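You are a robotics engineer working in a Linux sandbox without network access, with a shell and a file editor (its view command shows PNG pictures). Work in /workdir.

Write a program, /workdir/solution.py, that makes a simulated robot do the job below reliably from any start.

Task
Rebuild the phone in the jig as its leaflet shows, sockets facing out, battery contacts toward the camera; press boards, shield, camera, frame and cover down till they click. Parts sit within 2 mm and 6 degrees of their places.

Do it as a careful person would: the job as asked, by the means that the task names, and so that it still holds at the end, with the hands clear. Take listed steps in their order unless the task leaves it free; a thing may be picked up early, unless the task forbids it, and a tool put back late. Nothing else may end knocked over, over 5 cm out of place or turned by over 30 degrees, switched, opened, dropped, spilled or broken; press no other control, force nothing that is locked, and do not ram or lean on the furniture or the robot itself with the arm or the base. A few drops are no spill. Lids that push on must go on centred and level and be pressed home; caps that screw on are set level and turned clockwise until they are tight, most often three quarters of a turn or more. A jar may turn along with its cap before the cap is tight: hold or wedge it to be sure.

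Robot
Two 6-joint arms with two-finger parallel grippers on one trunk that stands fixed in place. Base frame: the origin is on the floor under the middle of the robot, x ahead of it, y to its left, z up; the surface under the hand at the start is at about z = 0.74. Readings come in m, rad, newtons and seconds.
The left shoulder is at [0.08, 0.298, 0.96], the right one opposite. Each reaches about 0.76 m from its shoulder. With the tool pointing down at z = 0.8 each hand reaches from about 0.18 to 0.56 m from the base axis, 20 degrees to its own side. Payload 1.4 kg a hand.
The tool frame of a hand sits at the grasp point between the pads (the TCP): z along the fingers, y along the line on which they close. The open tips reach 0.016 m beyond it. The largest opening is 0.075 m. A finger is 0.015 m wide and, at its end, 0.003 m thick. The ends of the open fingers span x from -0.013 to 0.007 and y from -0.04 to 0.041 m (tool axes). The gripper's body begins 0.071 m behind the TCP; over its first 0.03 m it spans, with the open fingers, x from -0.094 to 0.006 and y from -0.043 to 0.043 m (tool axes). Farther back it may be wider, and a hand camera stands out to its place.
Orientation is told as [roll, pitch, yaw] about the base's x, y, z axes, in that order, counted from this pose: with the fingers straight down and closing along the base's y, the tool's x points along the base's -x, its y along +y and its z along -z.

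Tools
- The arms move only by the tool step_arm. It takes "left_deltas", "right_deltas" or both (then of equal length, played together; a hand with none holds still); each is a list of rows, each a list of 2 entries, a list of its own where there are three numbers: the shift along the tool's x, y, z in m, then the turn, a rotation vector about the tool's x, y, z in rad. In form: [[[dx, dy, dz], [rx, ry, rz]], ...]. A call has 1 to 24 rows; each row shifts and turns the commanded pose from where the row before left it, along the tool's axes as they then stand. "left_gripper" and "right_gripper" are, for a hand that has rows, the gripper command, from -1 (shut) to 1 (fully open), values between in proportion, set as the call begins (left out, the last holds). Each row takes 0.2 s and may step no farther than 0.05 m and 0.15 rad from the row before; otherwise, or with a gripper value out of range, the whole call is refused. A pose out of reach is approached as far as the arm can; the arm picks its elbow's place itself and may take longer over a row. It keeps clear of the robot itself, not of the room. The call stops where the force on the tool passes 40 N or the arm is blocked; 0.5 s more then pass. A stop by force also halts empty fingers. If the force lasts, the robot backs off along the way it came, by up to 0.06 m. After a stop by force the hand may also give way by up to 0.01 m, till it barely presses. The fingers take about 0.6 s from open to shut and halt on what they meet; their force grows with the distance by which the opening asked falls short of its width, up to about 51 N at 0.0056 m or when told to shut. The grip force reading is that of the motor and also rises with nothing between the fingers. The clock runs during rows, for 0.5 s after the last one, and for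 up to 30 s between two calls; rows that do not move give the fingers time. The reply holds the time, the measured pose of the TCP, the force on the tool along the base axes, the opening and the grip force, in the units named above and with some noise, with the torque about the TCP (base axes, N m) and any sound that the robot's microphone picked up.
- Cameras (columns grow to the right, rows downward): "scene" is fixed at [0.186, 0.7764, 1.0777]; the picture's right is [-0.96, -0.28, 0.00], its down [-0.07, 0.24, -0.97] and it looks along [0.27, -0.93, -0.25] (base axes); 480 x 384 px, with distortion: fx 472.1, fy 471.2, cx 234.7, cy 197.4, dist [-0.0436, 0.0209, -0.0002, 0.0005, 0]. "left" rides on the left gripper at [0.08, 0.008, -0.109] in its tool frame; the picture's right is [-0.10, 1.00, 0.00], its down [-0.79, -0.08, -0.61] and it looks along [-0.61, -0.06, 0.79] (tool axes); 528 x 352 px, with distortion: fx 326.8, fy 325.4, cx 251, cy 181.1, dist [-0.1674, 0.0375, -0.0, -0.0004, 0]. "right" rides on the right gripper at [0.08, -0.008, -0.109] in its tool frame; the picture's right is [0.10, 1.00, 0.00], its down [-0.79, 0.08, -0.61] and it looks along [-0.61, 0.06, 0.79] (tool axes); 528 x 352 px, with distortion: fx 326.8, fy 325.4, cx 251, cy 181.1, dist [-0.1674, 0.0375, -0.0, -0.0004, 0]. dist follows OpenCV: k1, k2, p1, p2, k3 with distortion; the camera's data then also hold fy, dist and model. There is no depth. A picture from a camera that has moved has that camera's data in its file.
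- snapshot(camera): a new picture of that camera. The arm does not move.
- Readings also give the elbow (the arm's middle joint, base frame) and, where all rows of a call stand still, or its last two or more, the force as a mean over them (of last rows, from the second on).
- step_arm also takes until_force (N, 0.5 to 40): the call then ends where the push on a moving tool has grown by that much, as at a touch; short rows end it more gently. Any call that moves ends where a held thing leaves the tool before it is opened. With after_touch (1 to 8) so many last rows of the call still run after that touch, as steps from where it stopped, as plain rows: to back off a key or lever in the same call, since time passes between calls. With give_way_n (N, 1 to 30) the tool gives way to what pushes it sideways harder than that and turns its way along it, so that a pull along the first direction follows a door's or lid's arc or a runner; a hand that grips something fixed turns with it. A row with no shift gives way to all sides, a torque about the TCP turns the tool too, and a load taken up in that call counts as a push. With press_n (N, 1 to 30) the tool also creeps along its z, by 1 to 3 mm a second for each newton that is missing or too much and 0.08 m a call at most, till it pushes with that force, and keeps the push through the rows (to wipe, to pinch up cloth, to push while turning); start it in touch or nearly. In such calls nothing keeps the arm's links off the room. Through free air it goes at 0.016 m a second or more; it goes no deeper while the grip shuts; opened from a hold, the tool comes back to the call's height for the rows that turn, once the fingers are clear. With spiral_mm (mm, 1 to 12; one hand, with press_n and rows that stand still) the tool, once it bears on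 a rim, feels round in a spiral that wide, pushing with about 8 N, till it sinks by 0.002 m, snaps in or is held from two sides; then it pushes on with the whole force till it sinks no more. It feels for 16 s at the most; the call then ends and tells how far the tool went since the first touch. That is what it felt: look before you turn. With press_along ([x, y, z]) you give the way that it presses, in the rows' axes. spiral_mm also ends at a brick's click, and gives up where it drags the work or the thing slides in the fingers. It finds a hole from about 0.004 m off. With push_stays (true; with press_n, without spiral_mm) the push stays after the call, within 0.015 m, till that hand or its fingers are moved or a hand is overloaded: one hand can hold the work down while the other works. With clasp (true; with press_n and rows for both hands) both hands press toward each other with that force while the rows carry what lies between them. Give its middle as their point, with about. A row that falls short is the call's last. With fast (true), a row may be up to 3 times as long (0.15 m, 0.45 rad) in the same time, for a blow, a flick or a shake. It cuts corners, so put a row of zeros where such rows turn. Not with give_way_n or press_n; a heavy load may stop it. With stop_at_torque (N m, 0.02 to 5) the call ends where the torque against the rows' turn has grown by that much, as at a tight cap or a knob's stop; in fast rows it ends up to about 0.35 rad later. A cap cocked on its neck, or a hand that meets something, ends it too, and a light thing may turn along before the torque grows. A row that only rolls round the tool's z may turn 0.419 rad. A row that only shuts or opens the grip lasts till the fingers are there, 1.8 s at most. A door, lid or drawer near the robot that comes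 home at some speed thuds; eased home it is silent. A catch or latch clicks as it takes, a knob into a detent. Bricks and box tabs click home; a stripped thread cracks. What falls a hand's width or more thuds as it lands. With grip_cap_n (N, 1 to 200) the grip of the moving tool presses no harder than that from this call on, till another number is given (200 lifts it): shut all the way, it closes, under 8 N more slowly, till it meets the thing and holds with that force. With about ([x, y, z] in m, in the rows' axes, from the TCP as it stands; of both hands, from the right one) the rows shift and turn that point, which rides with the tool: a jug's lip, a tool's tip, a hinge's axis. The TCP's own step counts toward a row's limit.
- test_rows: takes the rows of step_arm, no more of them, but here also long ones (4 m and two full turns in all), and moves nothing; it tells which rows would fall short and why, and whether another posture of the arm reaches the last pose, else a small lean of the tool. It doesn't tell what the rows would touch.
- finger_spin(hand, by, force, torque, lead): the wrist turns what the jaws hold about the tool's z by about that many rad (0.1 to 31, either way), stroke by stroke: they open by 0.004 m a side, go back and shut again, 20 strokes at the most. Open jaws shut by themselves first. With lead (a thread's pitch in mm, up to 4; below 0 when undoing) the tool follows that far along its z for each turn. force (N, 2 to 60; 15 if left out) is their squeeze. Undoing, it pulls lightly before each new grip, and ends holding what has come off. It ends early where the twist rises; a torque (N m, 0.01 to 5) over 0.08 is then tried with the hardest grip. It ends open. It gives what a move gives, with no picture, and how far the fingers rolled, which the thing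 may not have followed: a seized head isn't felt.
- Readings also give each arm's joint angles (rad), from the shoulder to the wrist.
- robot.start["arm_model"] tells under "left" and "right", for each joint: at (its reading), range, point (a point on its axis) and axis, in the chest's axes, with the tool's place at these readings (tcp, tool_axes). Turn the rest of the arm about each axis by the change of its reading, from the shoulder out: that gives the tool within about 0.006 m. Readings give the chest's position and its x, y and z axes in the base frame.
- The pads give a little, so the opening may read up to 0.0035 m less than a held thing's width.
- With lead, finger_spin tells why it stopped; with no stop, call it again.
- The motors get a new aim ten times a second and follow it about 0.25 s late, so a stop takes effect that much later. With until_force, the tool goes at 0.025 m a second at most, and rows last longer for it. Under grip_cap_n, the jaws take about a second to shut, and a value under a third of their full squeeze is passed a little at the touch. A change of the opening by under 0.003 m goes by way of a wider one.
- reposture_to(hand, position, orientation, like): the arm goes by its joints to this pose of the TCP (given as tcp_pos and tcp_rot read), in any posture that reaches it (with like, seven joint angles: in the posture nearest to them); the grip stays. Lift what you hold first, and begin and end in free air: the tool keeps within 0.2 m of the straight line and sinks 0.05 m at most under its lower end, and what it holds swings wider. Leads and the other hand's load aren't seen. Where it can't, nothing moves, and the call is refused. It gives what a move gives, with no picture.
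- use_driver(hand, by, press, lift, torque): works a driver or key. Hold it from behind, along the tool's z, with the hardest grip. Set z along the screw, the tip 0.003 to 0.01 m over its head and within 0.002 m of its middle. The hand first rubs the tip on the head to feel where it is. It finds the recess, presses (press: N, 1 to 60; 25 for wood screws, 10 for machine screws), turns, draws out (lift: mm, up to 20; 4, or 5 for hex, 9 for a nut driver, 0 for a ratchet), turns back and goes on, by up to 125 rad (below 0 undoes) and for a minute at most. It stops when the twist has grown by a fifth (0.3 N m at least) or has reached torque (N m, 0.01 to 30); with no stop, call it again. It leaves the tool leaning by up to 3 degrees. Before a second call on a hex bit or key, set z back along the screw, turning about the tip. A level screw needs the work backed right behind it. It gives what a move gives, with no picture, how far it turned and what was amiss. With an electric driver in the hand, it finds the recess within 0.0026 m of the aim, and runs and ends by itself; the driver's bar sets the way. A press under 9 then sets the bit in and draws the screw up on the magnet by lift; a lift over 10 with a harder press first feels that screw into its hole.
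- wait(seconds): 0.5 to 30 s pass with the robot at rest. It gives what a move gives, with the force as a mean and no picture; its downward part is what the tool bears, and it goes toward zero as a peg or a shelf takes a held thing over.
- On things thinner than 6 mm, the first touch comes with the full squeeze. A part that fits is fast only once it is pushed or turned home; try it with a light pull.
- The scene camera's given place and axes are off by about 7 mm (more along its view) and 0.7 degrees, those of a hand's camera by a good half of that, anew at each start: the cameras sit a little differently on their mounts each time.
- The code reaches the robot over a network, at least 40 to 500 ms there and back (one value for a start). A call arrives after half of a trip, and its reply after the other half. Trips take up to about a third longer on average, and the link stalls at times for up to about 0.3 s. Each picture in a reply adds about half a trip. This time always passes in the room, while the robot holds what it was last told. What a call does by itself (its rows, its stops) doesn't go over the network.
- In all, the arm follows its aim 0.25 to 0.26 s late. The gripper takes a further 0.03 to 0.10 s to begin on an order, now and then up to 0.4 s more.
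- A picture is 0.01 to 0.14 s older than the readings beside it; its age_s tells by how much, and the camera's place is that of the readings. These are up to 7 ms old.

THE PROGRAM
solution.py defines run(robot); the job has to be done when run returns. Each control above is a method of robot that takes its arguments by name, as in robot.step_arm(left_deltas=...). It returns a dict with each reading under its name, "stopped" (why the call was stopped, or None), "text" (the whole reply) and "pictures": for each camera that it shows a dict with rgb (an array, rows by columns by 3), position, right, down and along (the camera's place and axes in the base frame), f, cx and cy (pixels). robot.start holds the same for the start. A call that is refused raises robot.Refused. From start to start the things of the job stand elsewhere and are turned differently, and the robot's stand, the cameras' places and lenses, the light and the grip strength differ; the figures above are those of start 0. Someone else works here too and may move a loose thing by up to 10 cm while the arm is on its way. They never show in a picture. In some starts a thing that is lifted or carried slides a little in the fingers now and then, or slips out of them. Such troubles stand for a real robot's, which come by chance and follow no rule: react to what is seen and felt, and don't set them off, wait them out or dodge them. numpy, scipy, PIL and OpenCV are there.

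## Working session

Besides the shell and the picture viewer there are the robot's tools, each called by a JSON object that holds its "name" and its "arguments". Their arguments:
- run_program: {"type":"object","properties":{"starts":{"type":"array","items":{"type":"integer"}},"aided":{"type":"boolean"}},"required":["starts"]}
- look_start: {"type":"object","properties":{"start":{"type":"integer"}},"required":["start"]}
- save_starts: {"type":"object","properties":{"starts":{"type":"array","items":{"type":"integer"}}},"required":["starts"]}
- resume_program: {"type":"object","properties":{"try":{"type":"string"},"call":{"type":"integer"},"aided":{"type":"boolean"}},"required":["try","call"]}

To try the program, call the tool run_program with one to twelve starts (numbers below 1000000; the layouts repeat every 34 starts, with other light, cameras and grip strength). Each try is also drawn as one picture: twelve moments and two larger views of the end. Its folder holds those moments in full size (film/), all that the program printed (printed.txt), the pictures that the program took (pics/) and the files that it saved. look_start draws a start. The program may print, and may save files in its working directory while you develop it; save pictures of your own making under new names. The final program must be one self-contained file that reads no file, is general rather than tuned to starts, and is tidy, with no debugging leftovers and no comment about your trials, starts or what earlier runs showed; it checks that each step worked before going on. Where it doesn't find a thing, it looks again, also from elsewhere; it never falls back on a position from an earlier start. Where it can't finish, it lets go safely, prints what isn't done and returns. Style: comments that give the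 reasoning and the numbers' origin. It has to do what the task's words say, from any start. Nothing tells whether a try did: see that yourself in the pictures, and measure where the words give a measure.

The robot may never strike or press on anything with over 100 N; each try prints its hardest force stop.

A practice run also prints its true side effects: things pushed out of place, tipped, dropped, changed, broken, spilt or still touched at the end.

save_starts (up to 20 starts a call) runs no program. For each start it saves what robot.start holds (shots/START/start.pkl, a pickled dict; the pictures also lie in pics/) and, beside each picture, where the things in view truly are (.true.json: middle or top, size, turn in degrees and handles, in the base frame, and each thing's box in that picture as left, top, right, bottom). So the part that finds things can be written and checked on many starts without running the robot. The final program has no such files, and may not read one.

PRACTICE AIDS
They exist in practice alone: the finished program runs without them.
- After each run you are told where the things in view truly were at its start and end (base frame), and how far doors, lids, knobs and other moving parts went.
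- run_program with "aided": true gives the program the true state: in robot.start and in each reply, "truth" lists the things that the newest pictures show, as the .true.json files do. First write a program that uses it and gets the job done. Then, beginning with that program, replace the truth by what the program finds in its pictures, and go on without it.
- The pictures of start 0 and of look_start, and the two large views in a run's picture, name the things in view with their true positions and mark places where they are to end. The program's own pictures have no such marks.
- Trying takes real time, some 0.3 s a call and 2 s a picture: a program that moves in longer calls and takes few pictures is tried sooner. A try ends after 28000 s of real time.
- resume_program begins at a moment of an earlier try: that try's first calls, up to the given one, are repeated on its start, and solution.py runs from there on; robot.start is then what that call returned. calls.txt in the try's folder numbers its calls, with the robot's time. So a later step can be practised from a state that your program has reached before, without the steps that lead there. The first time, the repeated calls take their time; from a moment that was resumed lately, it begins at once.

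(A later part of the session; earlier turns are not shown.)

```bash
cd /workdir; cat src/d_arm.py src/e_bench.py
```

```text
# ---------------------------------------------------------------------------------------------
# Moving. "Tool" is the TCP as it is read, "hand" is where the fingers truly are.

TABLE = 740.0
CRUISE = 825.0          # height of the TCP between places: 45 mm under the tips is left above the finished phone
DOWN = np.diag([-1.0, 1.0, -1.0])
# Between the tips' corners on the camera's side, the lowest ones when tilted. They touch 1.4 mm beyond their visible end.
TIP = np.array([6.5, 0.0, 17.4])


class Trouble(Exception):
    """A step did not work; it may work from a new look."""


def tool_axes(heading, tilt):
    """Fingers that close level and lean from straight down toward that heading (degrees)."""
    return turn([0, 0, np.radians(heading)]) @ turn([0, -np.radians(tilt), 0]) @ DOWN


def line(start, end, step=40.0):
    """Poses from start to end, within the 50 mm and 0.15 rad that a row may take."""
    twist = twist_between(start, end)
    count = int(max(1, np.ceil(np.linalg.norm(twist[:3]) / step), np.ceil(np.linalg.norm(twist[3:]) / 0.13)))
    return [moved(start, twist * (i + 1) / count) for i in range(count)]


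class Linkage:
    """An arm's joints, as robot.start tells them."""

    def __init__(self, start, side):
        model = start["arm_model"][side]
        chest = pose(1000 * np.array(start["chest position"]), np.array(start["chest axes"]).T)
        self.used = [i for i, (low, high) in enumerate(model["range"]) if high > low]
        self.rest, self.range = np.array(model["at"])[self.used], np.array(model["range"])[self.used]
        self.points = apply(chest, 1000 * np.array(model["point"])[self.used])
        axes = np.array(model["axis"])[self.used] @ chest[:3, :3].T
        self.axes = axes / np.linalg.norm(axes, axis=1, keepdims=True)
        self.tool = chest @ pose(1000 * np.array(model["tcp"]), Rotation.from_matrix(np.array(model["tool_axes"]).T).as_matrix())

    def forward(self, joints):
        """The tool's pose, and its twist for each joint's turn."""
        chain, points, axes = np.eye(4), [], []
        for point, axis, angle in zip(self.points, self.axes, joints - self.rest):
            points.append(apply(chain, point))
            axes.append(chain[:3, :3] @ axis)
            rotation = turn(axis * angle)
            chain = chain @ pose(point - rotation @ point, rotation)
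        tool = chain @ self.tool
        return tool, np.vstack([np.cross(axes, tool[:3, 3] - np.array(points)).T, np.transpose(axes)])

    def solve(self, tool, joints=None):
        """The joints that come nearest to that pose, and by how much they miss it (mm, with 200 mm to a rad)."""
        joints, weights = self.rest if joints is None else joints, np.repeat([1, 200], 3)
        for _ in range(25):
            reached, jacobian = self.forward(joints)
            miss, jacobian = weights * twist_between(reached, tool), weights[:, None] * jacobian
            if np.linalg.norm(miss) < 0.05:
                break
            step = np.linalg.solve(jacobian.T @ jacobian + 10 * np.eye(6), jacobian.T @ miss)
            joints = np.clip(joints + step / max(1, np.abs(step).max() / 0.4), *self.range.T)
        return joints, np.linalg.norm(miss)

    def reaches(self, tool):
        """With room for the command to lead the tool, and an elbow that is not yet straight."""
        joints, miss = self.solve(tool)
        return miss < 0.3 and joints[2] > 0.45 and (np.abs(joints[:, None] - self.range) > 0.06).all()


class ReadingError:
    """The twist about the TCP that takes the camera from where it is read to where it is.

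    It is a Gaussian process over the pictures so far. Its parts: offsets of the joints (the stated
    2 to 6 degrees), the camera's mount, a sag that changes smoothly with posture, a drift from
    picture to picture, the links' bending while the hand pushes (0.4 mm a newton), and the error in
    the first fix of the site that is looked at.
    """

    JOINTS, MOUNT, SITE = 0.028, spread(4, 0.4), spread((12, 12, 0.3), (0.05, 0.05, 2))
    SAG, NEAR_SAG, DRIFT, BENDING = spread(2.5, 0.4), spread(0.5, 0.1), spread(0.4, 0.06), spread(0.8, 0.2)

    def __init__(self, linkage, mount):
        self.linkage, self.mount = linkage, mount
        self.samples, self.errors, self.noises = [], [], []
        self.inverse_kernel, self.kernel = np.zeros((0, 0)), np.zeros((0, 0))

    def sample(self, joints, site, age, pushing):
        tool, jacobian = self.linkage.forward(joints)
        pivot = pose(-tool[:3, 3])
        return dict(joints=joints, time=len(self.samples) - 1 + age, fix=site.fix, pushing=pushing,
                    arm=np.hstack([self.JOINTS * jacobian, adjoint(pivot @ tool @ self.mount) @ np.sqrt(self.MOUNT)]),
                    site=adjoint(pivot @ site.base.pose) @ np.sqrt(self.SITE))

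    def covariance(self, a, b):
        apart = np.sum((a["joints"] - b["joints"]) ** 2)
        return (a["arm"] @ b["arm"].T + (a["fix"] is b["fix"]) * a["site"] @ b["site"].T
                + self.SAG * np.exp(-apart / (2 * 0.7 ** 2)) + self.NEAR_SAG * np.exp(-apart / (2 * 0.15 ** 2))
                + self.DRIFT * 0.5 ** abs(a["time"] - b["time"])
                + self.BENDING * a["pushing"] * b["pushing"] * 0.8 ** abs(a["time"] - b["time"]))

    def with_samples(self, sample):
        return np.hstack([np.zeros((6, 0))] + [self.covariance(sample, other) for other in self.samples])

    def learn(self, joints, site, error, noise, pushing=False):
        sample = self.sample(joints, site, 1, pushing)
        cross = self.with_samples(sample)
        self.kernel = np.block([[self.kernel, cross.T], [cross, self.covariance(sample, sample) + noise]])
        self.inverse_kernel = np.linalg.inv(self.kernel)
        self.samples.append(sample)
        self.errors.extend(error)

    def predict(self, joints, site, age=0, pushing=False):
        """The error and its spread; age counts the pictures since the last one."""
        sample = self.sample(joints, site, age, pushing)
        cross = self.with_samples(sample)
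        gain = cross @ self.inverse_kernel
        return gain @ np.array(self.errors), self.covariance(sample, sample) - gain @ cross.T


class Arm:
    STIFFNESS = 1000 * np.array([80, 80, 80, 12, 10, 10])       # N mm a rad, from the force read at known leads

    def __init__(self, robot, side, sounds):
        self.robot, self.side, self.sounds = robot, side, sounds
        self.linkage = Linkage(robot.start, side)
        self.read(robot.start)
        self.command, self.load, self.held = self.tool, np.zeros(3), None
        picture = Picture(robot.start["pictures"][side])
        self.mount = inverse(self.tool) @ picture.pose
        self.error = ReadingError(self.linkage, self.mount)

        # The fingers' place before the camera is found from their own edges, as that of a carried thing.
        self.fingers = Thing("fingers", fingers_shape(self.gap))
        self.fingers.pose, self.fingers.carried = inverse(self.mount) @ pose([0, 0, -2]), True
        self.fingers.spread = spread((4, 3, 5), 0.4)
        view = best_view(picture, picture.pose, self.tool[:3, 3], spread(0, 0), [self.fingers], good=0.7)
        self.fingers.pose, self.fingers.spread = view.pose_of(self.fingers), view.spread_of(self.fingers)

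    def read(self, reply):
        side = self.side
        axes = Rotation.from_euler("xyz", reply[side + "_tcp_rot"]).as_matrix() @ DOWN
        self.tool = pose(1000 * np.array(reply[side + "_tcp_pos"]), axes)
        self.joints = np.array(reply[side + "_joint angles"])[self.linkage.used]
        self.gap, self.force = 1000 * reply[side + "_finger_gap"], np.array(reply[side + "_force"])
        self.listen(reply)

    def listen(self, reply):
        for heard in re.findall("heard: (.*)", reply.get("text", "")):
            self.sounds.extend(re.findall("[a-z]+", heard))

    def picture(self):
        # Shut on nothing, the pads give way by about 1 mm each while the gap reads 0.
        self.fingers.reshape(fingers_shape(self.gap if self.gap > 0.2 else -2))
        reply = self.robot.snapshot(camera=self.side)
        self.listen(reply)
        return Picture(reply["pictures"][self.side])

    def camera(self, site, age=0):
        """Where the camera truly is, and the spread of that about the TCP."""
        error, error_spread = self.error.predict(self.joints, site, age, self.load.any())
        return moved(self.tool, error) @ self.mount, error_spread

    def hand(self, site):
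        return self.camera(site)[0] @ self.fingers.pose

    def tool_for(self, hand, site):
        """The reading at which the hand will truly have that pose."""
        true_tool = tool = hand @ inverse(self.mount @ self.fingers.pose)
        joints = None
        for _ in range(2):
            joints = self.linkage.solve(tool, joints)[0]
            tool = moved(true_tool, -self.error.predict(joints, site)[0])
        return tool

    def command_turned(self, change):
        joints = self.linkage.solve(self.command, self.joints)[0]
        return self.linkage.forward(joints + change)[0] @ inverse(self.linkage.forward(joints)[0]) @ self.command

    def move(self, poses, gap=None):
        """Commands those poses in turn. After a stop the command is the reading."""
        options = {} if gap is None else {self.side + "_gripper": float(np.clip(gap / 37.5 - 1, -1, 1))}
        for first in range(0, len(poses), 24):
            rows, before = [], self.command
            for target in poses[first:first + 24]:
                twist, self.command = to_twist(inverse(self.command) @ target), target
                rows.append([(twist[:3] / 1000).tolist(), twist[3:].tolist()])
            try:
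                reply = self.robot.step_arm(**{self.side + "_deltas": rows}, **options)
            except self.robot.Refused as refusal:
                self.command = before
                raise Trouble(refusal) from None
            self.read(reply)
            if reply["stopped"]:
                self.command, self.load = self.tool, np.zeros(3)
                raise Trouble(reply["stopped"])

    def grip(self, gap):
        self.move([self.command] * 2, gap)

    def travel(self, tool, gap=None):
        """Straight up to the cruising height, then by the joints to a place at or above it."""
        start = raised(self.command, max(0, CRUISE - self.command[2, 3]))
        tool = raised(tool, max(0, CRUISE - tool[2, 3]))
        first, last = self.linkage.solve(start, self.joints)[0], self.linkage.solve(tool)[0]
        poses = line(self.command, start, 15)
        count = int(np.ceil(np.abs(last - first).max() / 0.085))
        for share in np.linspace(0, 1, count + 1)[1:]:
            between = self.linkage.forward(first + share * (last - first))[0]
            poses += line(poses[-1], raised(between, max(0, CRUISE - between[2, 3])), 45)
        self.move(poses, gap)

    def shift(self, tool, step=8):
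        """Moves the command by what the reading lacks of that pose, so that the sag stays allowed for."""
        self.move(line(self.command, moved(self.command, twist_between(self.tool, tool)), step))

    def creep(self, tool, frame, window, steps=12):
        """Comes to a reading in small steps, till the twist that is missing lies within a window in that frame.

        The joints stick and then jump by 1 to 3 mm at the tips. So each step adds only part of what
        is missing, with as little turning of the joints as will do, till a jump ends near enough.
        """
        window = np.multiply(window, np.repeat([1, np.pi / 180], 3))
        for step in range(steps + 1):
            miss = to_twist(inverse(frame) @ tool @ inverse(self.tool) @ frame) / window
            if np.abs(miss).max() < 1 or step == steps:
                return step < steps
            slopes = adjoint(inverse(frame) @ pose(self.tool[:3, 3])) @ self.linkage.forward(self.joints)[1] / window[:, None]
            change = np.linalg.solve(slopes.T @ slopes + np.diag(0.03 * (slopes ** 2).sum(0)), slopes.T @ miss)
            self.move(line(self.command, self.command_turned(0.8 * change), 5))

    def bear(self, force, step=6, gap=None):
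        """Has the fingertips push with that force (N).

        Merely lowering the command would bend the soft wrist and let the tips slide off. So each
        joint's command leads by its share of the torque, divided by its stiffness.
        """
        tool, jacobian = self.linkage.forward(self.joints)
        change, self.load = force - self.load, np.array(force, float)
        torque = jacobian.T @ np.r_[change, np.cross(tool[:3, :3] @ TIP, change)]
        target = self.command_turned(torque / self.STIFFNESS)
        self.move(line(self.command, target, step) + [target], gap)

    def lift(self, height):
        """Rises from among the parts. The shoulder has the most friction; it goes first, or the tips would swing out."""
        if self.load.any():
            self.bear(np.zeros(3), 15)
        first = self.command_turned([0, -0.03, 0, 0, 0, 0])
        self.move([first] + line(first, raised(self.command, height + 10), 10))

# ---------------------------------------------------------------------------------------------
# The bench: what stands where.

REACH = (250, 775, -525, 525)       # the stretch of the table in which the arms can work


class Part(Thing):
    """A part of the phone, and how it is handled.

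    home:   where it lies on its board
    seat:   where it belongs, on the chassis
    hold:   x and y of the middle of what the fingers take it by
    widths: its width there along x and along y; None where the fingers have no room
    tips:   the least and the most height of the fingertips over its underside
    rim:    the height, over its seat, of the wall that it goes into or over
    pitch:  by how many degrees it goes in with its near edge first (below 0: its far edge)
    press:  where it is pressed till it clicks; None if it only lies in its pocket
    """

    def __init__(self, name, solids, home, seat, widths, tips, rim, pitch, hold=(0, 0), press=None):
        super().__init__(name, solids)
        self.home, self.seat, self.widths, self.tips = home, pose(seat), widths, tips
        self.rim, self.pitch, self.hold, self.press = rim, pitch, hold, press
        self.half = np.abs(self.corners[:, :2]).max(0)
        self.site, self.clicked = None, False


class Site:
    """The jig or a board, standing level on the mat, with the things that go with it."""

    def __init__(self, base, foot, layout):
        self.base, self.foot, self.layout = base, foot, layout
        self.parts = list(layout)
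        self.fix = None

    @property
    def things(self):
        return [self.base] + self.parts

    def receive(self, part):
        part.site, part.carried = self, False
        self.parts.append(part)

    def give_up(self, part):
        part.site = None
        self.parts.remove(part)


def make_parts():
    """In the leaflet's order."""
    return [
        Part("logic board", logic_shape(), pose((-46, 39.5, 14)), (0, 9, 4), (15.8, 13.9), (0.5, 2.3), 0.4, 0, (13, 14.6), (0, 14.6, 1)),
        Part("shield", shield_shape(), pose((34, 56, 12)), (-11, 23.6, 5), (20.3, 16.3), (0.1, 1.6), 1.6, 0, press=(0, 0, 2.7)),
        Part("camera", camera_shape(), pose((-8, -14, 14)), (0, 45.95, 3.1), (11.8, 11.8), (1.6, 3.2), 1.3, 5, press=(0, 0, 7.2)),
        Part("buzzer", buzzer_shape(), pose((40, -14, 14)), (17.05, 46.45, 3.1), (10.8, 10.8), (1, 2.4), 1.3, 6),
        Part("earphone socket", earphone_shape(), pose((-56, -14, 14)), (-17.55, 46.4, 3.1), (8.8, 13.8), (1.4, 3), 1.3, 6),
        Part("port board", port_shape(), pose((-42, -60, 14)), (-10.5, -48, 3.1), (8.6, 12), (1.1, 2.6), 1.3, 5, (0.5, 0), (0.5, 0, 4.3)),
        Part("speaker", speaker_shape(), pose((22, -60, 14)), (14.1, -48, 3.1), (16.8, 12.1), (1.4, 2.9), 1.3, 6),
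        Part("frame", frame_shape(), pose((-46, 27, 11)), (0, 0, 2), (59.1, None), (-0.5, 1.5), 2.4, -2.5, (0, -28), (0, 14, 7.45)),
        Part("battery", battery_shape(), pose((0, -76, 14), yaw=90), (-4.65, -15.5, 3.1), (39.4, 45.6), (2.2, 3.8), 6.35, 2),
        Part("cover", cover_shape(), pose((46, 25, 12)), (0, 0, 6.4), (58.8, None), (0.3, 1.9), 3.3, -2.5, (0, -28), (0, 0, 4.3)),
    ]


class Bench:
    AT_REST = spread((0.7, 0.7, 0.05), (0.1, 0.1, 1.5))     # a part on its post, or the chassis in the jig
    WANDER = spread((0.15, 0.15, 0.01), (0.02, 0.02, 0.2))  # added for each picture, as their errors are alike
    NUDGED = spread((4, 4, 0.5), (1, 1, 8))
    SLID = spread(2.5, 5)
    WANDER_IN_HAND = spread(0.08, 0.05)

    def __init__(self, robot):
        self.sounds = []
        self.arms = [Arm(robot, side, self.sounds) for side in ("left", "right")]
        self.built = {}         # the parts in the phone, with their poses on the chassis
        self.parts = make_parts()
        self.chassis = Thing("chassis", chassis_shape())
        self.jig = Site(Thing("jig", jig_shape()), TABLE + 24, {self.chassis: np.eye(4)})
        self.boards = [Site(Thing("white board", white_board_shape()), TABLE, {part: part.home for part in self.parts[:7]}),
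                       Site(Thing("grey board", grey_board_shape()), TABLE, {part: part.home for part in self.parts[7:]})]
        self.sites = [self.jig] + self.boards
        for site in self.sites:
            for thing in site.parts:
                thing.site = site

    def rebuild(self):
        """What is in the phone moves with the chassis, so it is seen as one thing with it."""
        self.chassis.reshape(chassis_shape() + [solid.placed(at) for part, at in self.built.items() for solid in part.solids])

    def park(self, arm):
        side = 1 if arm.side == "left" else -1
        tool = pose([230, 400 * side, 930], tool_axes(0, 0))
        if np.linalg.norm(arm.tool[:3, 3] - tool[:3, 3]) > 60:
            arm.travel(tool)

    def take_turn(self, arm):
        for other in self.arms:
            if other is not arm:
                self.park(other)

    def overlook(self, arm, point, distance=270, heading=0):
        """Takes the camera to where it has that point in the part of its picture that the fingers leave free."""
        self.take_turn(arm)
        ray = np.array([0, -0.25, 1]) / np.hypot(0.25, 1)
        for tilt in range(0, 46, 5):
            tool = pose(axes=tool_axes(heading, tilt))
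            camera = tool @ arm.mount
            sight = camera[:3, :3] @ ray
            tool[:3, 3] = point - camera[:3, 3] - sight * max(distance, (point[2] - camera[2, 3] - CRUISE) / sight[2])
            if arm.linkage.reaches(tool):
                arm.travel(tool, None if arm.held else 75)
                return True
        return False

    def seek(self, arm, site, picture):
        """Looks for a site all over a picture; gives the view that fits, or None."""
        camera = picture.pose
        hiding = [thing for thing in (arm.fingers, arm.held) if thing]
        known = site.fix is not None
        offsets = {thing: inverse(site.base.pose) @ thing.pose if known else site.layout[thing] for thing in site.parts}
        offsets[site.base] = np.eye(4)
        solids = [solid.placed(offsets[thing]) for thing in site.things for solid in thing.solids]

        def matches(limits, yaws, count):
            plan = Plan(picture, camera, [(thing, thing.pose) for thing in hiding], limits, TABLE + 12, 3.5)
            return plan.matches(solids, site.foot, yaws, 175, count=count)

        places = matches(REACH, range(0, 360, 10), 4)
        if known:
            places += matches(span(150, 150, *site.base.pose[:2, 3]), yaw_of(site.base.pose) + np.array([-8, 0, 8]), 1)
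        best = None
        for at in places:
            copies = [copy.copy(thing) for thing in site.things]
            for thing, twin in zip(site.things, copies):
                twin.pose, twin.spread = at @ offsets[thing], self.AT_REST * (thing is not site.base)
            # The match has fixed the direction to the site. Its distance and slant are as poor as the readings.
            ray, camera_spread = at[:3, 3] - camera[:3, 3], spread(4, (2.5, 2.5, 4))
            camera_spread[:3, :3] += 0.04 ** 2 * np.outer(ray, ray)
            view = best_view(picture, camera, at[:3, 3], camera_spread, copies, hiding, restarts=1)
            if best is None or view.merit > best.merit:
                best = view
        if best is None or best.merit < 100 or best.support(*best.traced) < 0.55:
            return None
        return best

    def sight(self, arm, site, picture):
        """Finds a site anew, and fixes its pose if it had none or has been moved."""
        view = self.seek(arm, site, picture)
        if view is None:
            return False
        seen_from = inverse(view.poses[0]) @ view.camera
        if site.fix is not None:
            camera, camera_spread = arm.camera(site, 1)
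            miss = twist_between(camera @ inverse(arm.mount), site.base.pose @ seen_from @ inverse(arm.mount))
            if miss @ np.linalg.solve(camera_spread + spread(2, 0.5), miss) > 30:
                site.fix = None
        if site.fix is None:
            site.fix, site.base.pose = object(), view.poses[0]
            believed = arm.camera(site, 1)[0] @ inverse(seen_from)
            site.base.pose = pose([*believed[:2, 3], site.foot], yaw=yaw_of(believed))
        for thing, twin, at in zip(site.parts, view.traced[1:], view.poses[1:]):
            thing.pose, thing.spread = site.base.pose @ inverse(view.poses[0]) @ at, self.AT_REST
        true_tool = site.base.pose @ seen_from @ inverse(arm.mount)
        arm.error.learn(arm.joints, site, twist_between(arm.tool, true_tool), spread(1.5, 0.4))
        return True

    def survey(self):
        """Sweeps the mat within reach, each arm its own half, till the jig and both boards are found."""
        left, right = self.arms
        for arm, x, y in [(left, 520, 150), (right, 540, -150), (left, 580, 0), (right, 520, -300), (left, 500, 300),
                          (right, 620, 30), (left, 420, 100), (right, 420, -100), (left, 650, 200), (right, 650, -200)]:
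            if all(site.fix for site in self.sites):
                return
            if self.overlook(arm, np.array([x, y, TABLE]), 360):
                picture = arm.picture()
                for site in self.sites:
                    if site.fix is None:
                        self.sight(arm, site, picture)
        missing = [site.base.name for site in self.sites if site.fix is None]
        if missing:
            raise Trouble("not found: " + ", ".join(missing))

    def acquaint(self, arm, site):
        """An arm that has not seen a site yet is off by too much for the edges alone."""
        if not any(sample["fix"] is site.fix for sample in arm.error.samples):
            self.resight(arm, site)

    def resight(self, arm, site):
        for distance, heading in ((290, 0), (380, 0), (320, 30), (320, -30)):
            if self.overlook(arm, site.base.pose[:3, 3], distance, heading) and self.sight(arm, site, arm.picture()):
                return
        raise Trouble(f"the {site.base.name} is not to be seen")

    def look(self, arm, site):
        """Takes a picture and brings the camera's pose and those of the things in it up to date."""
        picture = arm.picture()
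        carried = [thing for thing in (arm.fingers, arm.held) if thing]
        for thing in site.parts:
            thing.spread = thing.spread + self.WANDER
        for thing in carried:
            thing.spread = thing.spread + self.WANDER_IN_HAND
        camera, camera_spread = arm.camera(site, 1)
        unsure = np.trace(camera_spread[:3, :3]) > 3 ** 2
        view = best_view(picture, camera, arm.tool[:3, 3], 2 * camera_spread, site.things + carried, good=0.55, restarts=5 * unsure)
        doubtful = [thing for thing, count in zip(view.traced, view.sought)
                    if isinstance(thing, Part) and count > 10 and view.support(thing) < 0.3]
        for thing in doubtful:
            before, thing.spread = thing.spread, self.SLID if thing.carried else self.NUDGED
            second = best_view(picture, view.camera, arm.tool[:3, 3], 2 * camera_spread, view.traced, good=1, restarts=2)
            if second.support(thing) > max(0.4, view.support(thing) + 0.1):
                view = second
            else:
                thing.spread = before
        if view.support(*site.things) > 0.42:
            arm.error.learn(arm.joints, site, twist_between(arm.tool, view.camera @ inverse(arm.mount)), 0.5 * view.spread_of(),
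                            arm.load.any())
            for thing in site.parts + carried:
                if view.support(thing) > 0.35:
                    thing.pose, thing.spread = view.pose_of(thing), view.spread_of(thing)
        return view

    def nearest_site(self, point):
        return min(self.sites, key=lambda site: np.linalg.norm(site.base.pose[:2, 3] - point[:2]))

    def spot(self, arm, part, view):
        """Seeks a part all over a picture, lying on whatever is there. Gives the view that fits, or None."""
        picture, camera = view.picture, view.camera
        others = [thing for site in self.sites for thing in site.things if thing is not part]
        placed = [(thing, inverse(camera) @ thing.pose) for thing in others]
        cell = max(0.7, part.half.max() / 16)
        plan = Plan(picture, camera, [(arm.fingers, arm.fingers.pose)], span(170, 170, *(camera @ [0, 0, 230, 1])[:2]),
                    TABLE + 6 + part.height, cell)
        best = None
        for ground in (MAT_COLOUR, (165, 165, 162), (70, 72, 75)):
            for at in plan.matches(part.solids, TABLE + 6, range(0, 360, 15), 120, ground, 5):
                # It rests on the first thing that lies behind it in the picture, or else on the mat.
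                ray = raised(at, part.height / 2)[:3, 3] - camera[:3, 3]
                inward = ray @ camera[:3, :3]
                foot = max(TABLE, camera[2, 3] + ray[2] * cast(inward[None, :2] / inward[2], placed)[0][0] / inward[2])
                twin = copy.copy(part)
                twin.pose = pose(camera[:3, 3] + ray * (foot + part.height / 2 - camera[2, 3]) / ray[2] - [0, 0, part.height / 2], at[:3, :3])
                twin.spread = spread((2, 2, 1), (3, 3, 8))
                fit = View(picture, camera, at[:3, 3], spread(0, 0), [twin], others + [arm.fingers])
                if fit.support(twin) > 0.55 and (best is None or fit.merit > best.merit):
                    best = fit
        return best

    def search(self, part, point):
        """Looks for a part round the point where it was last, from ever farther around."""
        for x, y in [(0, 0), (0, 0), (-70, 0), (0, 90), (0, -90), (70, 0), (-80, 130), (-80, -130), (60, 170), (60, -170), (-170, 0)]:
            target = np.array([point[0] + x, point[1] + y, TABLE + 6])
            site = self.nearest_site(target)
            for arm in sorted(self.arms, key=lambda arm: np.linalg.norm(arm.linkage.points[0] - target)):
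                self.acquaint(arm, site)
                if self.overlook(arm, target, 230):
                    fit = self.spot(arm, part, self.look(arm, site))
                    if fit is not None:
                        part.pose, part.spread = fit.poses[0], fit.spread_of(fit.traced[0]) + self.AT_REST
                        site.receive(part)
                        return
                    break
        raise Trouble(f"the {part.name} is not to be found")
```

```bash
cd /workdir; cat src/f_job.py
```

```text
# ---------------------------------------------------------------------------------------------
# The job.

DEGREES = np.repeat([1, 180 / np.pi], 3)        # shows a twist in mm and degrees


class Grasp:
    """Which arm takes a part, and how: the hand's pose in the part's axes."""

    def __init__(self, arm, part, heading, tilt):
        self.arm, self.part, self.heading = arm, part, heading
        self.width = part.widths[heading // 90 % 2]
        # The tilted tips cover a triangle of the part's sides, about 2.5 mm high; its middle goes to the hold.
        slope = np.tan(np.radians(tilt))
        ahead = min(1.2, (2.5 / slope - 2.5 * slope) / 3)
        self.hand = pose(axes=tool_axes(90 + heading, tilt))
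        self.tip = np.r_[part.hold, np.mean(part.tips)] - apply(pose(yaw=heading), [0, ahead, 0])
        self.hand[:3, 3] = self.tip - self.hand[:3, :3] @ TIP


def levelled(at):
    return pose(at[:3, 3], yaw=yaw_of(at))


class Job:
    SQUEEZE = 3.0       # mm by which the opening asked falls short of a part's width: about 25 N
    JOLTED = spread((0.4, 0.4, 0.1), (0.15, 0.1, 0.3))

    def __init__(self, robot):
        self.bench = Bench(robot)
        self.jig, self.chassis = self.bench.jig, self.bench.chassis
        self.grasp = None       # the last one taken
        self.shaken = False     # whether a part that was done may have popped out

    # Places

    def seat(self, part):
        """The shield goes on the logic board, the battery and the cover into and onto the frame, as these truly sit."""
        bearer = {"shield": "logic board", "battery": "frame", "cover": "frame"}.get(part.name)
        for other, at in self.bench.built.items():
            if other.name == bearer:
                return self.chassis.pose @ pose([*at[:2, 3], other.seat[2, 3]], yaw=yaw_of(at)) @ inverse(other.seat) @ part.seat
        return self.chassis.pose @ part.seat

    @staticmethod
    def leading_edge(part):
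        return pose([0, -np.sign(part.pitch) * part.half[1], 0])

    def entry(self, part, ahead=0.0, height=0.0):
        """The part's pose as it goes in, from its seat."""
        edge = self.leading_edge(part)
        return pose([0, ahead, height]) @ edge @ pose(axes=turn([np.radians(part.pitch), 0, 0])) @ inverse(edge)

    def offset(self, part):
        """A part's pose from its seat."""
        return inverse(self.seat(part)) @ (self.grasp.arm.camera(self.jig)[0] @ part.pose if part.carried else part.pose)

    def edge_miss(self, part):
        edge = self.leading_edge(part)
        return to_twist(inverse(edge) @ self.offset(part) @ edge)

    def tips_on(self, part):
        """Where the fingertips are on the held part."""
        return apply(inverse(part.pose) @ self.grasp.arm.fingers.pose, TIP)

    # Taking a part

    def plan(self, part, goals, site, headings):
        """The best grasp that reaches a part where it lies and at those goals, or None.

        An upright hand sees best and a bent elbow moves most finely. Past a tilt of 50 degrees
        the hand's camera would come down on the table.
        """
        options = []
        for arm, heading in itertools.product(self.bench.arms, headings):
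            for tilt in range(20, 51, 5) if part.widths[heading // 90 % 2] else []:
                grasp, elbow = Grasp(arm, part, heading, tilt), 1.0
                for at, where in [(levelled(part.pose), part.site)] + [(goal, site) for goal in goals]:
                    tool = arm.tool_for(at @ grasp.hand, where)
                    if not arm.linkage.reaches(tool):
                        break
                    elbow = min(elbow, arm.linkage.solve(tool)[0][2])
                else:
                    options.append((tilt + abs(heading) / 10 + 40 * (1 - elbow), grasp))
        return min(options, key=lambda option: option[0])[1] if options else None

    def fetch(self, part):
        """Takes a part so that it can go into the phone; failing that, first lays it down better turned."""
        seat = self.seat(part)
        headings = (0, -90, 90) if part.name == "battery" else (0,)
        grasp = self.plan(part, [seat, seat @ self.entry(part)], self.jig, headings)
        if grasp:
            return self.pick(grasp)
        board, place = self.resting_place(part)
        for angle in sorted(range(-150, 151, 30), key=abs):
            goal = pose(place[:3, 3], yaw=yaw_of(seat) + angle)
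            grasp = self.plan(part, [goal], board, (0, -90, 90, 180))
            if grasp:
                self.pick(grasp)
                return self.set_down(part, goal @ grasp.hand, board)
        raise Trouble(f"the {part.name} is out of reach")

    def resting_place(self, part):
        """A large part has its posts. A small one is safer on the free patch amid the white board."""
        board = next(board for board in self.bench.boards if part in board.layout)
        return board, board.base.pose @ (part.home if part.half.max() > 15 else pose((10, 20, 5.6)))

    def look_at(self, arm, part):
        """Looks at a part that is to be taken. If it is not where it was, it counts as lost."""
        site = part.site
        for again in (False, True):
            view = self.bench.look(arm, site)
            if view.support(*site.things) < 0.42 and not again:
                self.bench.resight(arm, site)
                raise Trouble(f"the {site.base.name} was not where it had been")
            if view.support(part) > 0.35:
                return
        site.give_up(part)
        raise Trouble(f"the {part.name} is not where it was")

    def pick(self, grasp):
        bench, arm, part, site = self.bench, grasp.arm, grasp.part, grasp.part.site
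        self.grasp = grasp
        bench.take_turn(arm)
        bench.acquaint(arm, site)
        # In the phone, and round the logic board's can, the fingers have only 2.5 mm a side.
        gap = grasp.width + (4.5 if part.hold[0] > 5 or site is self.jig and part.half.max() < 15 else 8)
        low, high = part.tips
        window = np.array([1, 1.1 if part.half.max() < 8 else 1.6, 0.35 * (high - low), 1.5, 0.6 if grasp.width > 30 else 1.2, 1.5])

        def target(height):
            return arm.tool_for(raised(levelled(part.pose) @ grasp.hand, height), site)

        def tips():
            return levelled(part.pose) @ pose(grasp.tip, yaw=grasp.heading)

        def tips_within(margin):
            return (np.abs(apply(inverse(tips()) @ arm.hand(site), TIP)) < window[:3] * margin).all()

        arm.travel(target(45), gap)
        self.look_at(arm, part)
        arm.shift(target(13))
        arm.creep(target(7), tips(), (1.5, 2, 2, 2, 2, 2))
        self.look_at(arm, part)
        for _ in range(8):
            arm.creep(target(0), tips(), window)
            self.look_at(arm, part)
            if not tips_within([1.6, 1.3, 1.3]):
                continue
            arm.grip(grasp.width - self.SQUEEZE)
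            # Closing may slide the part; in the phone it may also right it.
            part.spread = spread((1, 1, 0.5), (4, 4, 3)) if site is self.jig else spread((1, 1, 0.12), (1, 1, 2))
            bench.look(arm, site)
            if self.holds() and tips_within([2, 2, 1.6]):
                break
            arm.grip(gap)
            part.spread = part.spread + spread((1, 1, 0.1), (1, 1, 2))
        else:
            raise Trouble(f"no good hold of the {part.name}")
        site.give_up(part)
        part.pose, part.carried, arm.held = inverse(arm.camera(site)[0]) @ part.pose, True, part
        part.spread = part.spread + spread(0.15, 0.7)
        arm.lift(35)

    def holds(self):
        """The pads give by about 1 mm on a part; on nothing the jaws come to the opening asked."""
        return -0.7 * self.SQUEEZE < self.grasp.arm.gap - self.grasp.width < 1.5

    def let_go(self, part, site):
        """A loose part is first relieved of the push. One that has clicked would be prised out again by that."""
        arm, light = self.grasp.arm, np.array([0, 0, -0.5])
        if not self.clicked(part):
            arm.bear(light)
        part.pose, arm.held = arm.camera(site)[0] @ part.pose, None
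        part.spread = spread((1, 1, 0.7), (4, 4, 3))
        site.receive(part)
        arm.bear(light, gap=self.grasp.width + (3 if part.half.max() < 15 else 6))
        arm.lift(35)

    def set_down(self, part, hand, board):
        """Lays the held part down, with the hand turned as in that pose."""
        arm, bench = self.grasp.arm, self.bench
        place = self.resting_place(part)[1]

        def target(height):
            at = hand @ inverse(arm.fingers.pose) @ part.pose
            lowest = min(apply(at, part.corners)[:, 2].min(), apply(hand, TIP)[2])
            return arm.tool_for(pose([*(place[:2, 3] - at[:2, 3]), place[2, 3] - lowest + height]) @ hand, board)

        bench.acquaint(arm, board)
        arm.travel(target(45))
        bench.look(arm, board)
        arm.shift(target(13))
        for height in (6, 0.5):
            arm.creep(target(height), place, (1.5, 1.5, 1, 2, 2, 2))
            bench.look(arm, board)
        self.let_go(part, board)
        part.pose = pose([*part.pose[:2, 3], place[2, 3]], yaw=yaw_of(part.pose))
        part.spread = spread((2, 2, 0.1), (0.5, 0.5, 5))

    def lay_aside(self, part):
        board, place = self.resting_place(part)
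        self.set_down(part, pose(place[:3, 3], yaw=yaw_of(self.seat(part))) @ self.grasp.hand, board)

    # Putting it in

    def look_in(self, arm):
        """A look at the phone, which has 1.3 mm of play in the jig and shifts when it is touched."""
        if arm.load.any():
            self.chassis.spread = self.chassis.spread + self.JOLTED
        view = self.bench.look(arm, self.jig)
        if arm.held and not self.holds():
            raise Trouble(f"the {arm.held.name} has left the fingers")
        return view

    def hover(self, arm, part):
        """Brings the leading edge to 1.6 mm over the rim. Gives False if the part has slid too far in the fingers."""
        edge = self.leading_edge(part)
        ahead = 1.3 * bool(part.pitch)

        def target(height):
            return arm.tool_for(self.seat(part) @ self.entry(part, ahead, height) @ inverse(part.pose) @ arm.fingers.pose, self.jig)

        def well_held():
            slid = DEGREES * to_twist(inverse(part.pose) @ arm.fingers.pose @ inverse(self.grasp.hand))
            return self.tips_on(part)[2] > part.tips[0] - 1 and np.abs(slid[3:]).max() < 12 and arm.linkage.reaches(target(0))

        self.bench.acquaint(arm, self.jig)
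        if not well_held():
            return False
        arm.travel(target(45))
        self.look_in(arm)
        if not well_held():
            return False
        arm.shift(target(part.rim + 13))
        arm.creep(target(part.rim + 7), self.seat(part) @ edge, (1.5, 2, 2, 2, 2, 2))
        self.look_in(arm)
        # The ends of a part may be 0.4 mm out by its turn; the pockets leave 0.6 mm.
        window = np.array([0.6, 0.8, 0.9, 1.2, *np.minimum(1.5, np.degrees(0.4 / part.half))])
        for _ in range(5):
            if not well_held():
                return False
            arm.creep(target(part.rim + 1.6), self.seat(part) @ edge, window)
            self.look_in(arm)
            miss = DEGREES * self.edge_miss(part) - [0, ahead, part.rim + 1.6, part.pitch, 0, 0]
            if (np.abs(miss) < 1.4 * window).all():
                return True
        raise Trouble(f"the {part.name} does not come to rest over its place")

    def push(self, arm, x, y, down):
        arm.bear(self.chassis.pose[:3, :3] @ [x, y, -down])

    def clicked(self, part):
        """Whether the part in work has snapped in and not popped out since. Any other pop is a neighbour's."""
        while self.bench.sounds:
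            sound = self.bench.sounds.pop(0)
            self.shaken |= sound == "pop" and not part.clicked
            if sound in ("snap", "pop") and part.press:
                part.clicked = sound == "snap"
        return part.clicked

    def land(self, arm, part):
        """Lowers the part till it rests on its seat or on the rim. Gives the height that it can get down to."""
        floor = max(0, part.rim - self.tips_on(part)[2]) if part.pitch > 0 else 0
        idle, height = 0, self.edge_miss(part)[2]
        while idle < 4 and height > floor + 0.6 and not self.clicked(part):
            arm.move(line(arm.command, raised(arm.command, -1.5), 0.8))
            before, height = height, self.edge_miss(part)[2]
            idle = max(0, idle + 1.5 - 2 * (before - height))
        self.push(arm, 0, 0, 1.5)
        return floor

    def rub_home(self, arm, part, floor):
        """Slides the part under a light push: sideways by sight, then back till its leading edge meets the wall."""
        sideways, back = 0.0, 0.0
        for _ in range(10):
            if self.clicked(part):
                return
            self.look_in(arm)
            x, y, z = self.edge_miss(part)[:3]
            if y < -2.4 or abs(x) > 3.5:
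                break
            if back <= -2.5 and abs(x) < 1.1 if part.pitch else np.hypot(x, y) < 0.8:
                return
            if abs(x) > 0.45:
                sideways = np.clip(sideways * (sideways * x < 0) - np.sign(x) * min(1.2, 0.3 + 0.7 * abs(x)), -3.5, 3.5)
            else:
                sideways *= 0.3
            if not part.pitch:
                back = np.clip(back * (back * y < 0) - np.clip(y, -1, 1), -3, 3)
            elif abs(x) < 0.7 or z < floor + 0.5:
                back = max(-2.5, back - 1.25)
            self.push(arm, sideways, back, 1.5)
        raise Trouble(f"the {part.name} does not go in")

    def press_held(self, arm, part):
        """Presses while the fingers still keep the part from turning. A lid is kept hooked on its far edge."""
        sideways = 0
        for force in (3, 4.5, 6, 8, 11):
            if self.clicked(part):
                break
            if part.pitch < 0 and force > 3:
                self.look_in(arm)
                x = apply(self.offset(part), [0, -part.half[1], 0])[0]
                sideways = sideways * (sideways * x < 0) - np.clip(2 * x, -2, 2)
            self.push(arm, sideways, -2.5 if part.pitch < 0 else -1 * (part.pitch > 0), force)

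    def insert(self, part):
        arm = self.grasp.arm
        if not self.hover(arm, part):
            return self.lay_aside(part)
        self.rub_home(arm, part, self.land(arm, part))
        if part.press:
            self.press_held(arm, part)
        self.let_go(part, self.jig)
        self.inspect(arm, part)

    # Checking and mending

    def inspect(self, arm, part):
        """Measures a part in the phone from two sides; from one alone, farther and higher look alike."""
        self.chassis.spread = self.chassis.spread + 4 * self.JOLTED
        part.pose, part.spread = self.seat(part), spread((1, 1, 0.7), (4, 4, 3))
        point, seen = self.seat(part)[:3, 3], 0
        inward = -35 if arm.side == "left" else 35
        for distance, heading in ((150, 0), (150, inward), (200, inward / 2), (200, -inward / 2)):
            if seen < 2 and self.bench.overlook(arm, point, distance + part.half[1], heading):
                seen += self.bench.look(arm, self.jig).support(part) > 0.4
        if not seen and not self.clicked(part):
            self.jig.give_up(part)
            raise Trouble(f"the {part.name} is not in its place")

    def within(self, part, shift, height):
        """The task allows 2 mm and 6 degrees; a quarter of that is left for the error of measuring."""
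        miss = DEGREES * to_twist(self.offset(part))
        lean = min(4.5, np.degrees(1.2 / part.half.max()) + 0.5) * height
        return np.hypot(*miss[:2]) < shift and miss[2] < height and np.hypot(*miss[3:5]) < lean and abs(miss[5]) < 4.5

    def nudge(self, part):
        """With the shut fingertips on a part, rubs it toward its seat and presses it down."""
        point = apply(part.pose, part.press or (0, 0, part.height))
        for tilt, arm in itertools.product(range(20, 51, 5), self.bench.arms):
            hand = pose(axes=tool_axes(90 + yaw_of(self.chassis.pose), tilt))
            hand[:3, 3] = point - hand[:3, :3] @ TIP
            tool = arm.tool_for(hand, self.jig)
            if arm.linkage.reaches(tool) and arm.linkage.solve(tool)[0][2] > 0.7:
                break
        else:
            raise Trouble(f"the {part.name} is out of reach")
        self.bench.take_turn(arm)
        self.bench.acquaint(arm, self.jig)
        arm.travel(arm.tool_for(raised(hand, 45), self.jig), 0)
        self.look_in(arm)
        arm.shift(arm.tool_for(raised(hand, 13), self.jig))
        for height, window in ((6, 1.5), (2.5, 0.9), (0.6, 0.9)):
            self.look_in(arm)
            arm.creep(arm.tool_for(raised(hand, height), self.jig), pose(point), (window, window, window, 3, 3, 3))
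        away = self.offset(part)[:2, 3]
        way = -away / max(np.linalg.norm(away), 1)
        steps = [(0, 2.5), (1.5, 2.5), (2.5, 3), (3, 3.5), (0, 3)] * int(np.linalg.norm(away) > 0.5)
        for sideways, force in steps + [(0, force) for force in (3, 6, 9, 13, 18) if part.press]:
            if not self.clicked(part):
                self.push(arm, *(sideways * way), force)
        arm.lift(35)
        self.inspect(arm, part)

    def recover(self, part):
        """Gets the hands clear after a step has failed. A part that has left the fingers counts as lost."""
        for arm in self.bench.arms:
            if arm.held and not self.holds():
                part.pose, part.carried, arm.held = arm.camera(self.jig)[0] @ part.pose, False, None
            if arm.held and self.clicked(part):
                self.let_go(part, self.jig)
            elif arm.tool[2, 3] < CRUISE - 20:
                arm.lift(35)

    def done(self, part):
        """A part clicks only in its place, so a click counts for more than a measurement."""
        if part.press:
            return self.clicked(part) and self.within(part, 3, 2.5)
        return self.within(part, 1.5, 1)

    def install(self, part):
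        """Works on a part till it is seen in its place, and has clicked if it is to."""
        nudged = failed = False
        for _ in range(14):
            try:
                if failed:
                    failed = False
                    self.recover(part)
                elif part.carried:
                    nudged = False
                    self.insert(part)
                elif part.site is None:
                    self.bench.search(part, part.pose[:3, 3])
                elif part.site is not self.jig:
                    self.fetch(part)
                elif self.done(part):
                    self.jig.give_up(part)
                    self.bench.built[part] = inverse(self.chassis.pose) @ part.pose
                    return self.bench.rebuild()
                elif self.within(part, 3, 3.5) and not part.clicked and not nudged:
                    nudged = True
                    self.nudge(part)
                else:
                    self.fetch(part)
            except Trouble as trouble:
                print(trouble)
                failed = True
        raise Trouble(f"the {part.name} does not get into its place")

    def withdraw(self):
        """Lays down what is still held, and takes both hands away."""
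        for arm in self.bench.arms:
            try:
                if arm.held:
                    self.lay_aside(arm.held)
                self.bench.park(arm)
            except Trouble as trouble:
                print(trouble)


def run(robot):
    job = Job(robot)
    try:
        job.bench.survey()
        for part in job.bench.parts:
            job.install(part)
    except Trouble as trouble:
        print(trouble)
    job.withdraw()
    missing = [part.name for part in job.bench.parts if part not in job.bench.built]
    print("Not in the phone: " + ", ".join(missing) if missing else "The phone is rebuilt.")
```

```bash
cd /workdir; cat devh.py mk.sh sh.sh ed.py zz.py rect.py; cat solution.py; ls runs
```

```text
"""development harness"""
import sys,time,pickle,os,traceback; sys.path.insert(0,'/workdir')
os.environ['OMP_NUM_THREADS']='1'
import numpy as np, cv2
import prog as S
from prog import *
np.set_printoptions(precision=2,suppress=True,linewidth=200)
MAXFAIL=4
SKIP=('stopped in','t:','left_','right_','chest','left joints','right joints')
NAMES={'logic board':'teal logic board','shield':'silver shield cover','camera':'square camera module','buzzer':'round gold buzzer motor','earphone socket':'blue earphone socket','speaker':'black ringer speaker','port board':'green port board','frame':'white middle frame','battery':'slim black battery','cover':'red back cover'}
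def tr(R,part):
    t=R.truth.get(NAMES[part.name]); c=R.truth.get('stripped grey chassis')
    if t and c:
        d=1000*(np.array(t['centre'])-c['centre']); print(f"   TRUTH[{t['n']}]",part.name,'xy',np.round([-d[1]-part.seat[0,3],d[0]-part.seat[1,3]],1),'yaw',t['yaw']-c['yaw'],'tilt',t['tilt'],t['foot_top_z'],'chassis',c['centre'],c['yaw'])
class Rob:
    def __init__(s,robot,start=None,n=0): s.robot=robot; s.start=start or robot.start; s.Refused=robot.Refused; s.n=n; s.truth={}; s.t=0; s.t0=time.time()
    def __getstate__(s): return {}
    def __getattr__(s,name):
        if name.startswith('__'): raise AttributeError(name)
        def f(**kw):
            r=getattr(s.robot,name)(**kw); s.n+=1; s.t=r.get('t',s.t)
            for t in r.get('truth',[]) or []: s.truth[t['name']]=dict(t,n=s.n)
            if name=='snapshot':
                if 'heard' in r.get('text',''): print(f'   [{s.n}] snapshot',re.findall('heard.*',r['text']))
            else:
                ex=[l[:110] for l in r['text'].split('\n') if l.strip() and not l.startswith(SKIP)]
                if ex or r.get('stopped'): print(f'   [{s.n}] t={s.t}',r.get("stopped") or '',ex)
            return r
        return f
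def gam(im,g=0.65): return (255*(np.clip(im,0,255)/255)**g).astype(np.uint8)[...,::-1].copy()
def zoom(view,centre=None,half=(70,50),scale=4,mode='pd'):
    P=view.picture
    if centre is None:
        f=[at for t,at in view.placed if t.name=='fingers'][0]; centre=apply(f,TIP+[0,0,3])
    elif isinstance(centre,str): centre=[at for t,at in view.placed if t.name.startswith(centre)][0][:3,3]
    c=P.project(np.array(centre,float)); hx,hy=half
    X,Y=np.meshgrid(np.arange(hx,-hx,-1/scale),np.arange(hy,-hy,-1/scale)); uv=np.stack([X,Y],-1)+c
    im=gam(P.sample(uv)); out=[]
    if 'p' in mode: out.append(im.copy())
    if 'd' in mode:
        E=Edges(P,view.placed,len(view.traced),3); d=im.copy()
        w,pl=agreement(E.place,E.worth,np.zeros(len(E.place)),1.0) if len(E.place) else ([],[])
        for u,ww,wt in zip(E.uv,w,E.weight):
            a=(np.array(half)-(u-c))*scale
            cv2.circle(d,tuple((a*16).astype(int)),18,(0,255,0) if ww>0.2*wt else (0,0,255),-1,cv2.LINE_AA,4)
        out.append(d)
    if 'r' in mode: out.append(gam(cv2.GaussianBlur(cast(uv/P.f,view.placed)[1][...,:3].astype(np.float32),(0,0),0.5*scale)))
    return np.hstack(out)
def tw(T): return (to_twist(T)*DEGREES).round(1)
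def instrument(R):
    os.makedirs('z',exist_ok=True)
    look0=S.Bench.look; sight0=S.Bench.sight; cr0=S.Arm.creep
    def look(self,arm,site,*a,**k):
        cam,sp=arm.camera(site,1); t0=time.process_time(); v=look0(self,arm,site,*a,**k); t0=time.process_time()-t0
        d=twist_between(cam@inverse(arm.mount),v.camera@inverse(arm.mount))*DEGREES
        print(f' look[{R.n}] {arm.side[0]} {t0:.1f}s q{v.support(*[t for t in v.traced if not t.carried]):.2f} d',d.round(1),' '.join(f'{t.name[:3]}{v.support(t):.2f}' for t,n in zip(v.traced,v.sought) if n>3))
        w=copy.copy(v); w.picture=copy.copy(v.picture); w.picture.rgb=v.picture.rgb.astype(np.uint8)
        pickle.dump(w,open(f'z/{R.n:03d}.pkl','wb'))
        return v
    def sight(self,arm,site,*a,**k):
        ok=sight0(self,arm,site,*a,**k); print(f' sight[{R.n}]',arm.side,site.base.name,ok,(site.base.pose[:3,3].round(),round(float(yaw_of(site.base.pose)),1)) if ok else ''); return ok
    def creep(self,tool,frame,*a,**k):
        tr=[]; mv=self.move
        m=lambda: -to_twist(inverse(frame)@tool@inverse(self.tool)@frame)
        tr.append(m())
        def move(*aa,**kk): mv(*aa,**kk); tr.append(m())
        self.move=move
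        try: ok=cr0(self,tool,frame,*a,**k)
        finally: del self.move
        print(f'  creep[{R.n}] {ok}',' '.join('(%.1f %.1f %.1f)'%tuple(x[:3]) for x in tr),'rot',(57.3*m()[3:]).round(1))
        return ok
    S.Arm.creep=creep; S.Bench.look=look; S.Bench.sight=sight
    def wrap(name,after=None,before=None,cls=Job):
        f=getattr(cls,name)
        def g(self,*a,**k):
            if before: before(self,*a,**k)
            r=f(self,*a,**k)
            if after: after(self,*a,**k)
            return r
        setattr(cls,name,g)
    def st(tag):
        def f(J,arm,*a):
            p=arm.held
            if p: print(f'{tag}[{R.n}]',np.round(a,1) if tag=='.push' else '','edge',(J.edge_miss(p)*DEGREES).round(1),'F',arm.force,'tips',J.tips_on(p).round(1),round(arm.gap,1))
            elif tag=='.push': print(f'.push[{R.n}]',np.round(a,1),arm.force)
        return f
    wrap('look_in',st('.look')); wrap('push',st('.push')); wrap('hover',st('hover')); wrap('rub_home',st('rubbed'))
    wrap('pick',lambda J,g: print(f'picked[{R.n}] tip',(J.tips_on(g.part)-[*g.tip[:2],0]).round(1),'rot',tw(inverse(g.part.pose)@g.arm.fingers.pose@inverse(g.hand))[3:],round(g.arm.gap,1)),
         lambda J,g: print(f'pick[{R.n}]',g.part.name,g.arm.side,g.heading,round(180-lean_of(g.hand))))
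    wrap('inspect',lambda J,arm,p: (print(f'INSPECT[{R.n}]',p.name,tw(J.offset(p)),'sd',(np.sqrt(np.diag(p.spread))*DEGREES).round(1),J.clicked(p)),tr(R,p)))
    wrap('insert',None,lambda J,p: checkpoint(R,J,f'{R.n}'))
    wrap('install',None,lambda J,p: (print('=====',p.name),checkpoint(R,J,f'{R.n}')))
    ins=Job.install; fails=[0]
    def cnt(J,p):
        fails[0]+=1
        if fails[0]>MAXFAIL: raise RuntimeError('too many recoveries')
    wrap('recover',None,cnt)
    wrap('recover',None,lambda J,p: (print(f'RECOVER[{R.n}]',J.grasp and J.grasp.arm.gap),tr(R,p)))
    wrap('nudge',None,lambda J,p: print(f'NUDGE[{R.n}]'))
    wrap('set_down',None,lambda J,*a: print(f'SETDOWN[{R.n}]'))
    wrap('search',lambda b,p,*a: (print(f'FOUND[{R.n}]',tw(p.pose)),tr(R,p)),lambda b,p,*a: print(f'SEARCH[{R.n}]'),Bench)
def loadview(f):
    v=pickle.load(open(f,'rb')); v.picture.rgb=v.picture.rgb.astype(np.float32); return v
def checkpoint(R,obj,tag):
    pickle.dump((R.n,R.start,obj),open(f'ck_{tag}.pkl','wb')); print(f'.ck {tag} t={R.t} real={time.time()-R.t0:.0f}')
def restore(robot,f):
    n,start,J=pickle.load(open(f,'rb')); R=Rob(robot,start,n)
    for a in J.bench.arms: a.robot=R
    return R,J
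def main(robot,ck=None,which=range(10)):
    if ck: R,J=restore(robot,ck); instrument(R)
    else: R=Rob(robot); instrument(R); J=Job(R)
    try:
        if not ck: J.bench.survey()
        for i in which:
            if J.bench.parts[i] not in J.bench.built: J.install(J.bench.parts[i])
        if len(which)==10: J.withdraw()
    except Exception: traceback.print_exc(file=sys.stdout)
    print(f'END calls {R.n} real {time.time()-R.t0:.0f}'); print('\n'*3000)
#!/bin/sh
cd /workdir; ./build.sh; python3 -c "import devh" && printf "import sys; sys.path.insert(0,'/workdir')\nimport devh\ndef run(robot): devh.main(robot,$1)\n" > solution.py; date
#!/bin/sh
grep -v '^$\|^ look\|^  creep\|^\.\|^ sight' /workdir/runs/$1*/printed.txt -h | cut -c1-170
def sub(f,a,b,n=1):
    s=open(f).read(); assert s.count(a)>=1,(f,a)
    if n==1: assert s.count(a)==1,(f,a,s.count(a))
    open(f,'w').write(s.replace(a,b))
A='src/a_geometry.py';B='src/b_shapes.py'; C='src/c_vision.py'; D='src/d_arm.py'; E='src/e_bench.py'; F='src/f_job.py'
"""zz.py RUN name|- mode half_x half_y scale cols looks..."""
import sys,glob
from devh import *
from mont import mont
run,name,mode,hx,hy,sc,cols=sys.argv[1:8]
ims=[zoom(loadview(glob.glob(f'runs/{run}*/z/{int(k):03d}.pkl')[0]),None if name=='-' else name,(int(hx),int(hy)),float(sc),mode) for k in sys.argv[8:]]
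mont(ims,int(cols),'v/m.png',1,sys.argv[8:])
"""rectified average of looks onto a chassis plane"""
from devh import *
import glob
def rect(v,name,z,lim,s=10):
    at=[a for t,a in v.placed if t.name.startswith(name)][0]
    X,Y=np.meshgrid(np.arange(lim[0],lim[1],1/s),np.arange(lim[3],lim[2],-1/s))
    P=apply(at,np.stack([X,Y,np.full(X.shape,z)],-1)); return v.picture.sample(v.picture.project(P))
def grid(im,lim,s=10,step=5):
    for x in range(int(np.ceil(lim[0]/step))*step,int(lim[1]),step):
        u=int((x-lim[0])*s); im[:6,u]=(0,255,255); im[-6:,u]=(0,255,255); cv2.putText(im,str(x),(u-8,16),0,0.33,(0,255,255))
    for y in range(int(np.ceil(lim[2]/step))*step,int(lim[3]),step):
        w=min(len(im)-1,int((lim[3]-y)*s)); im[w,:6]=(0,255,255); im[w,-6:]=(0,255,255); cv2.putText(im,str(y),(8,w+4),0,0.33,(0,255,255))
    return im
if __name__=='__main__':
    out=[]
    for f in ('025_start41/z/059','025_start41/z/061','025_start41/z/116'):
        v=loadview(f'runs/{f}.pkl'); lim=(-31,31,32,61)
        out.append(grid(gam(rect(v,'cha',4.4,lim)*2.2,0.6),lim))
    o2=[]
    for f in ('025_start41/z/284','025_start41/z/301','025_start41/z/243'):
        v=loadview(f'runs/{f}.pkl'); lim=(-31,31,-61,-32)
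        o2.append(grid(gam(rect(v,'cha',4.4,lim)*2.2,0.6),lim))
    cv2.imwrite('v/m.png',np.hstack([np.vstack(out),np.vstack(o2)]))
import sys; sys.path.insert(0,'/workdir')
from exp8 import run
002_start1
004_start0
005_start0
006_start0
007_start28
007_start30
008_start0
008_start5
009_start0
009_start5
010_start0
011_start0
012_start0
012_start5
013_start0
014_start0
015_start0
016_start0
017_start0
018_start0
018_start7
019_start0
019_start7
020_start0
021_start41
022_start41
023_start41
024_start41
025_start41
026_start41
027_start41
```

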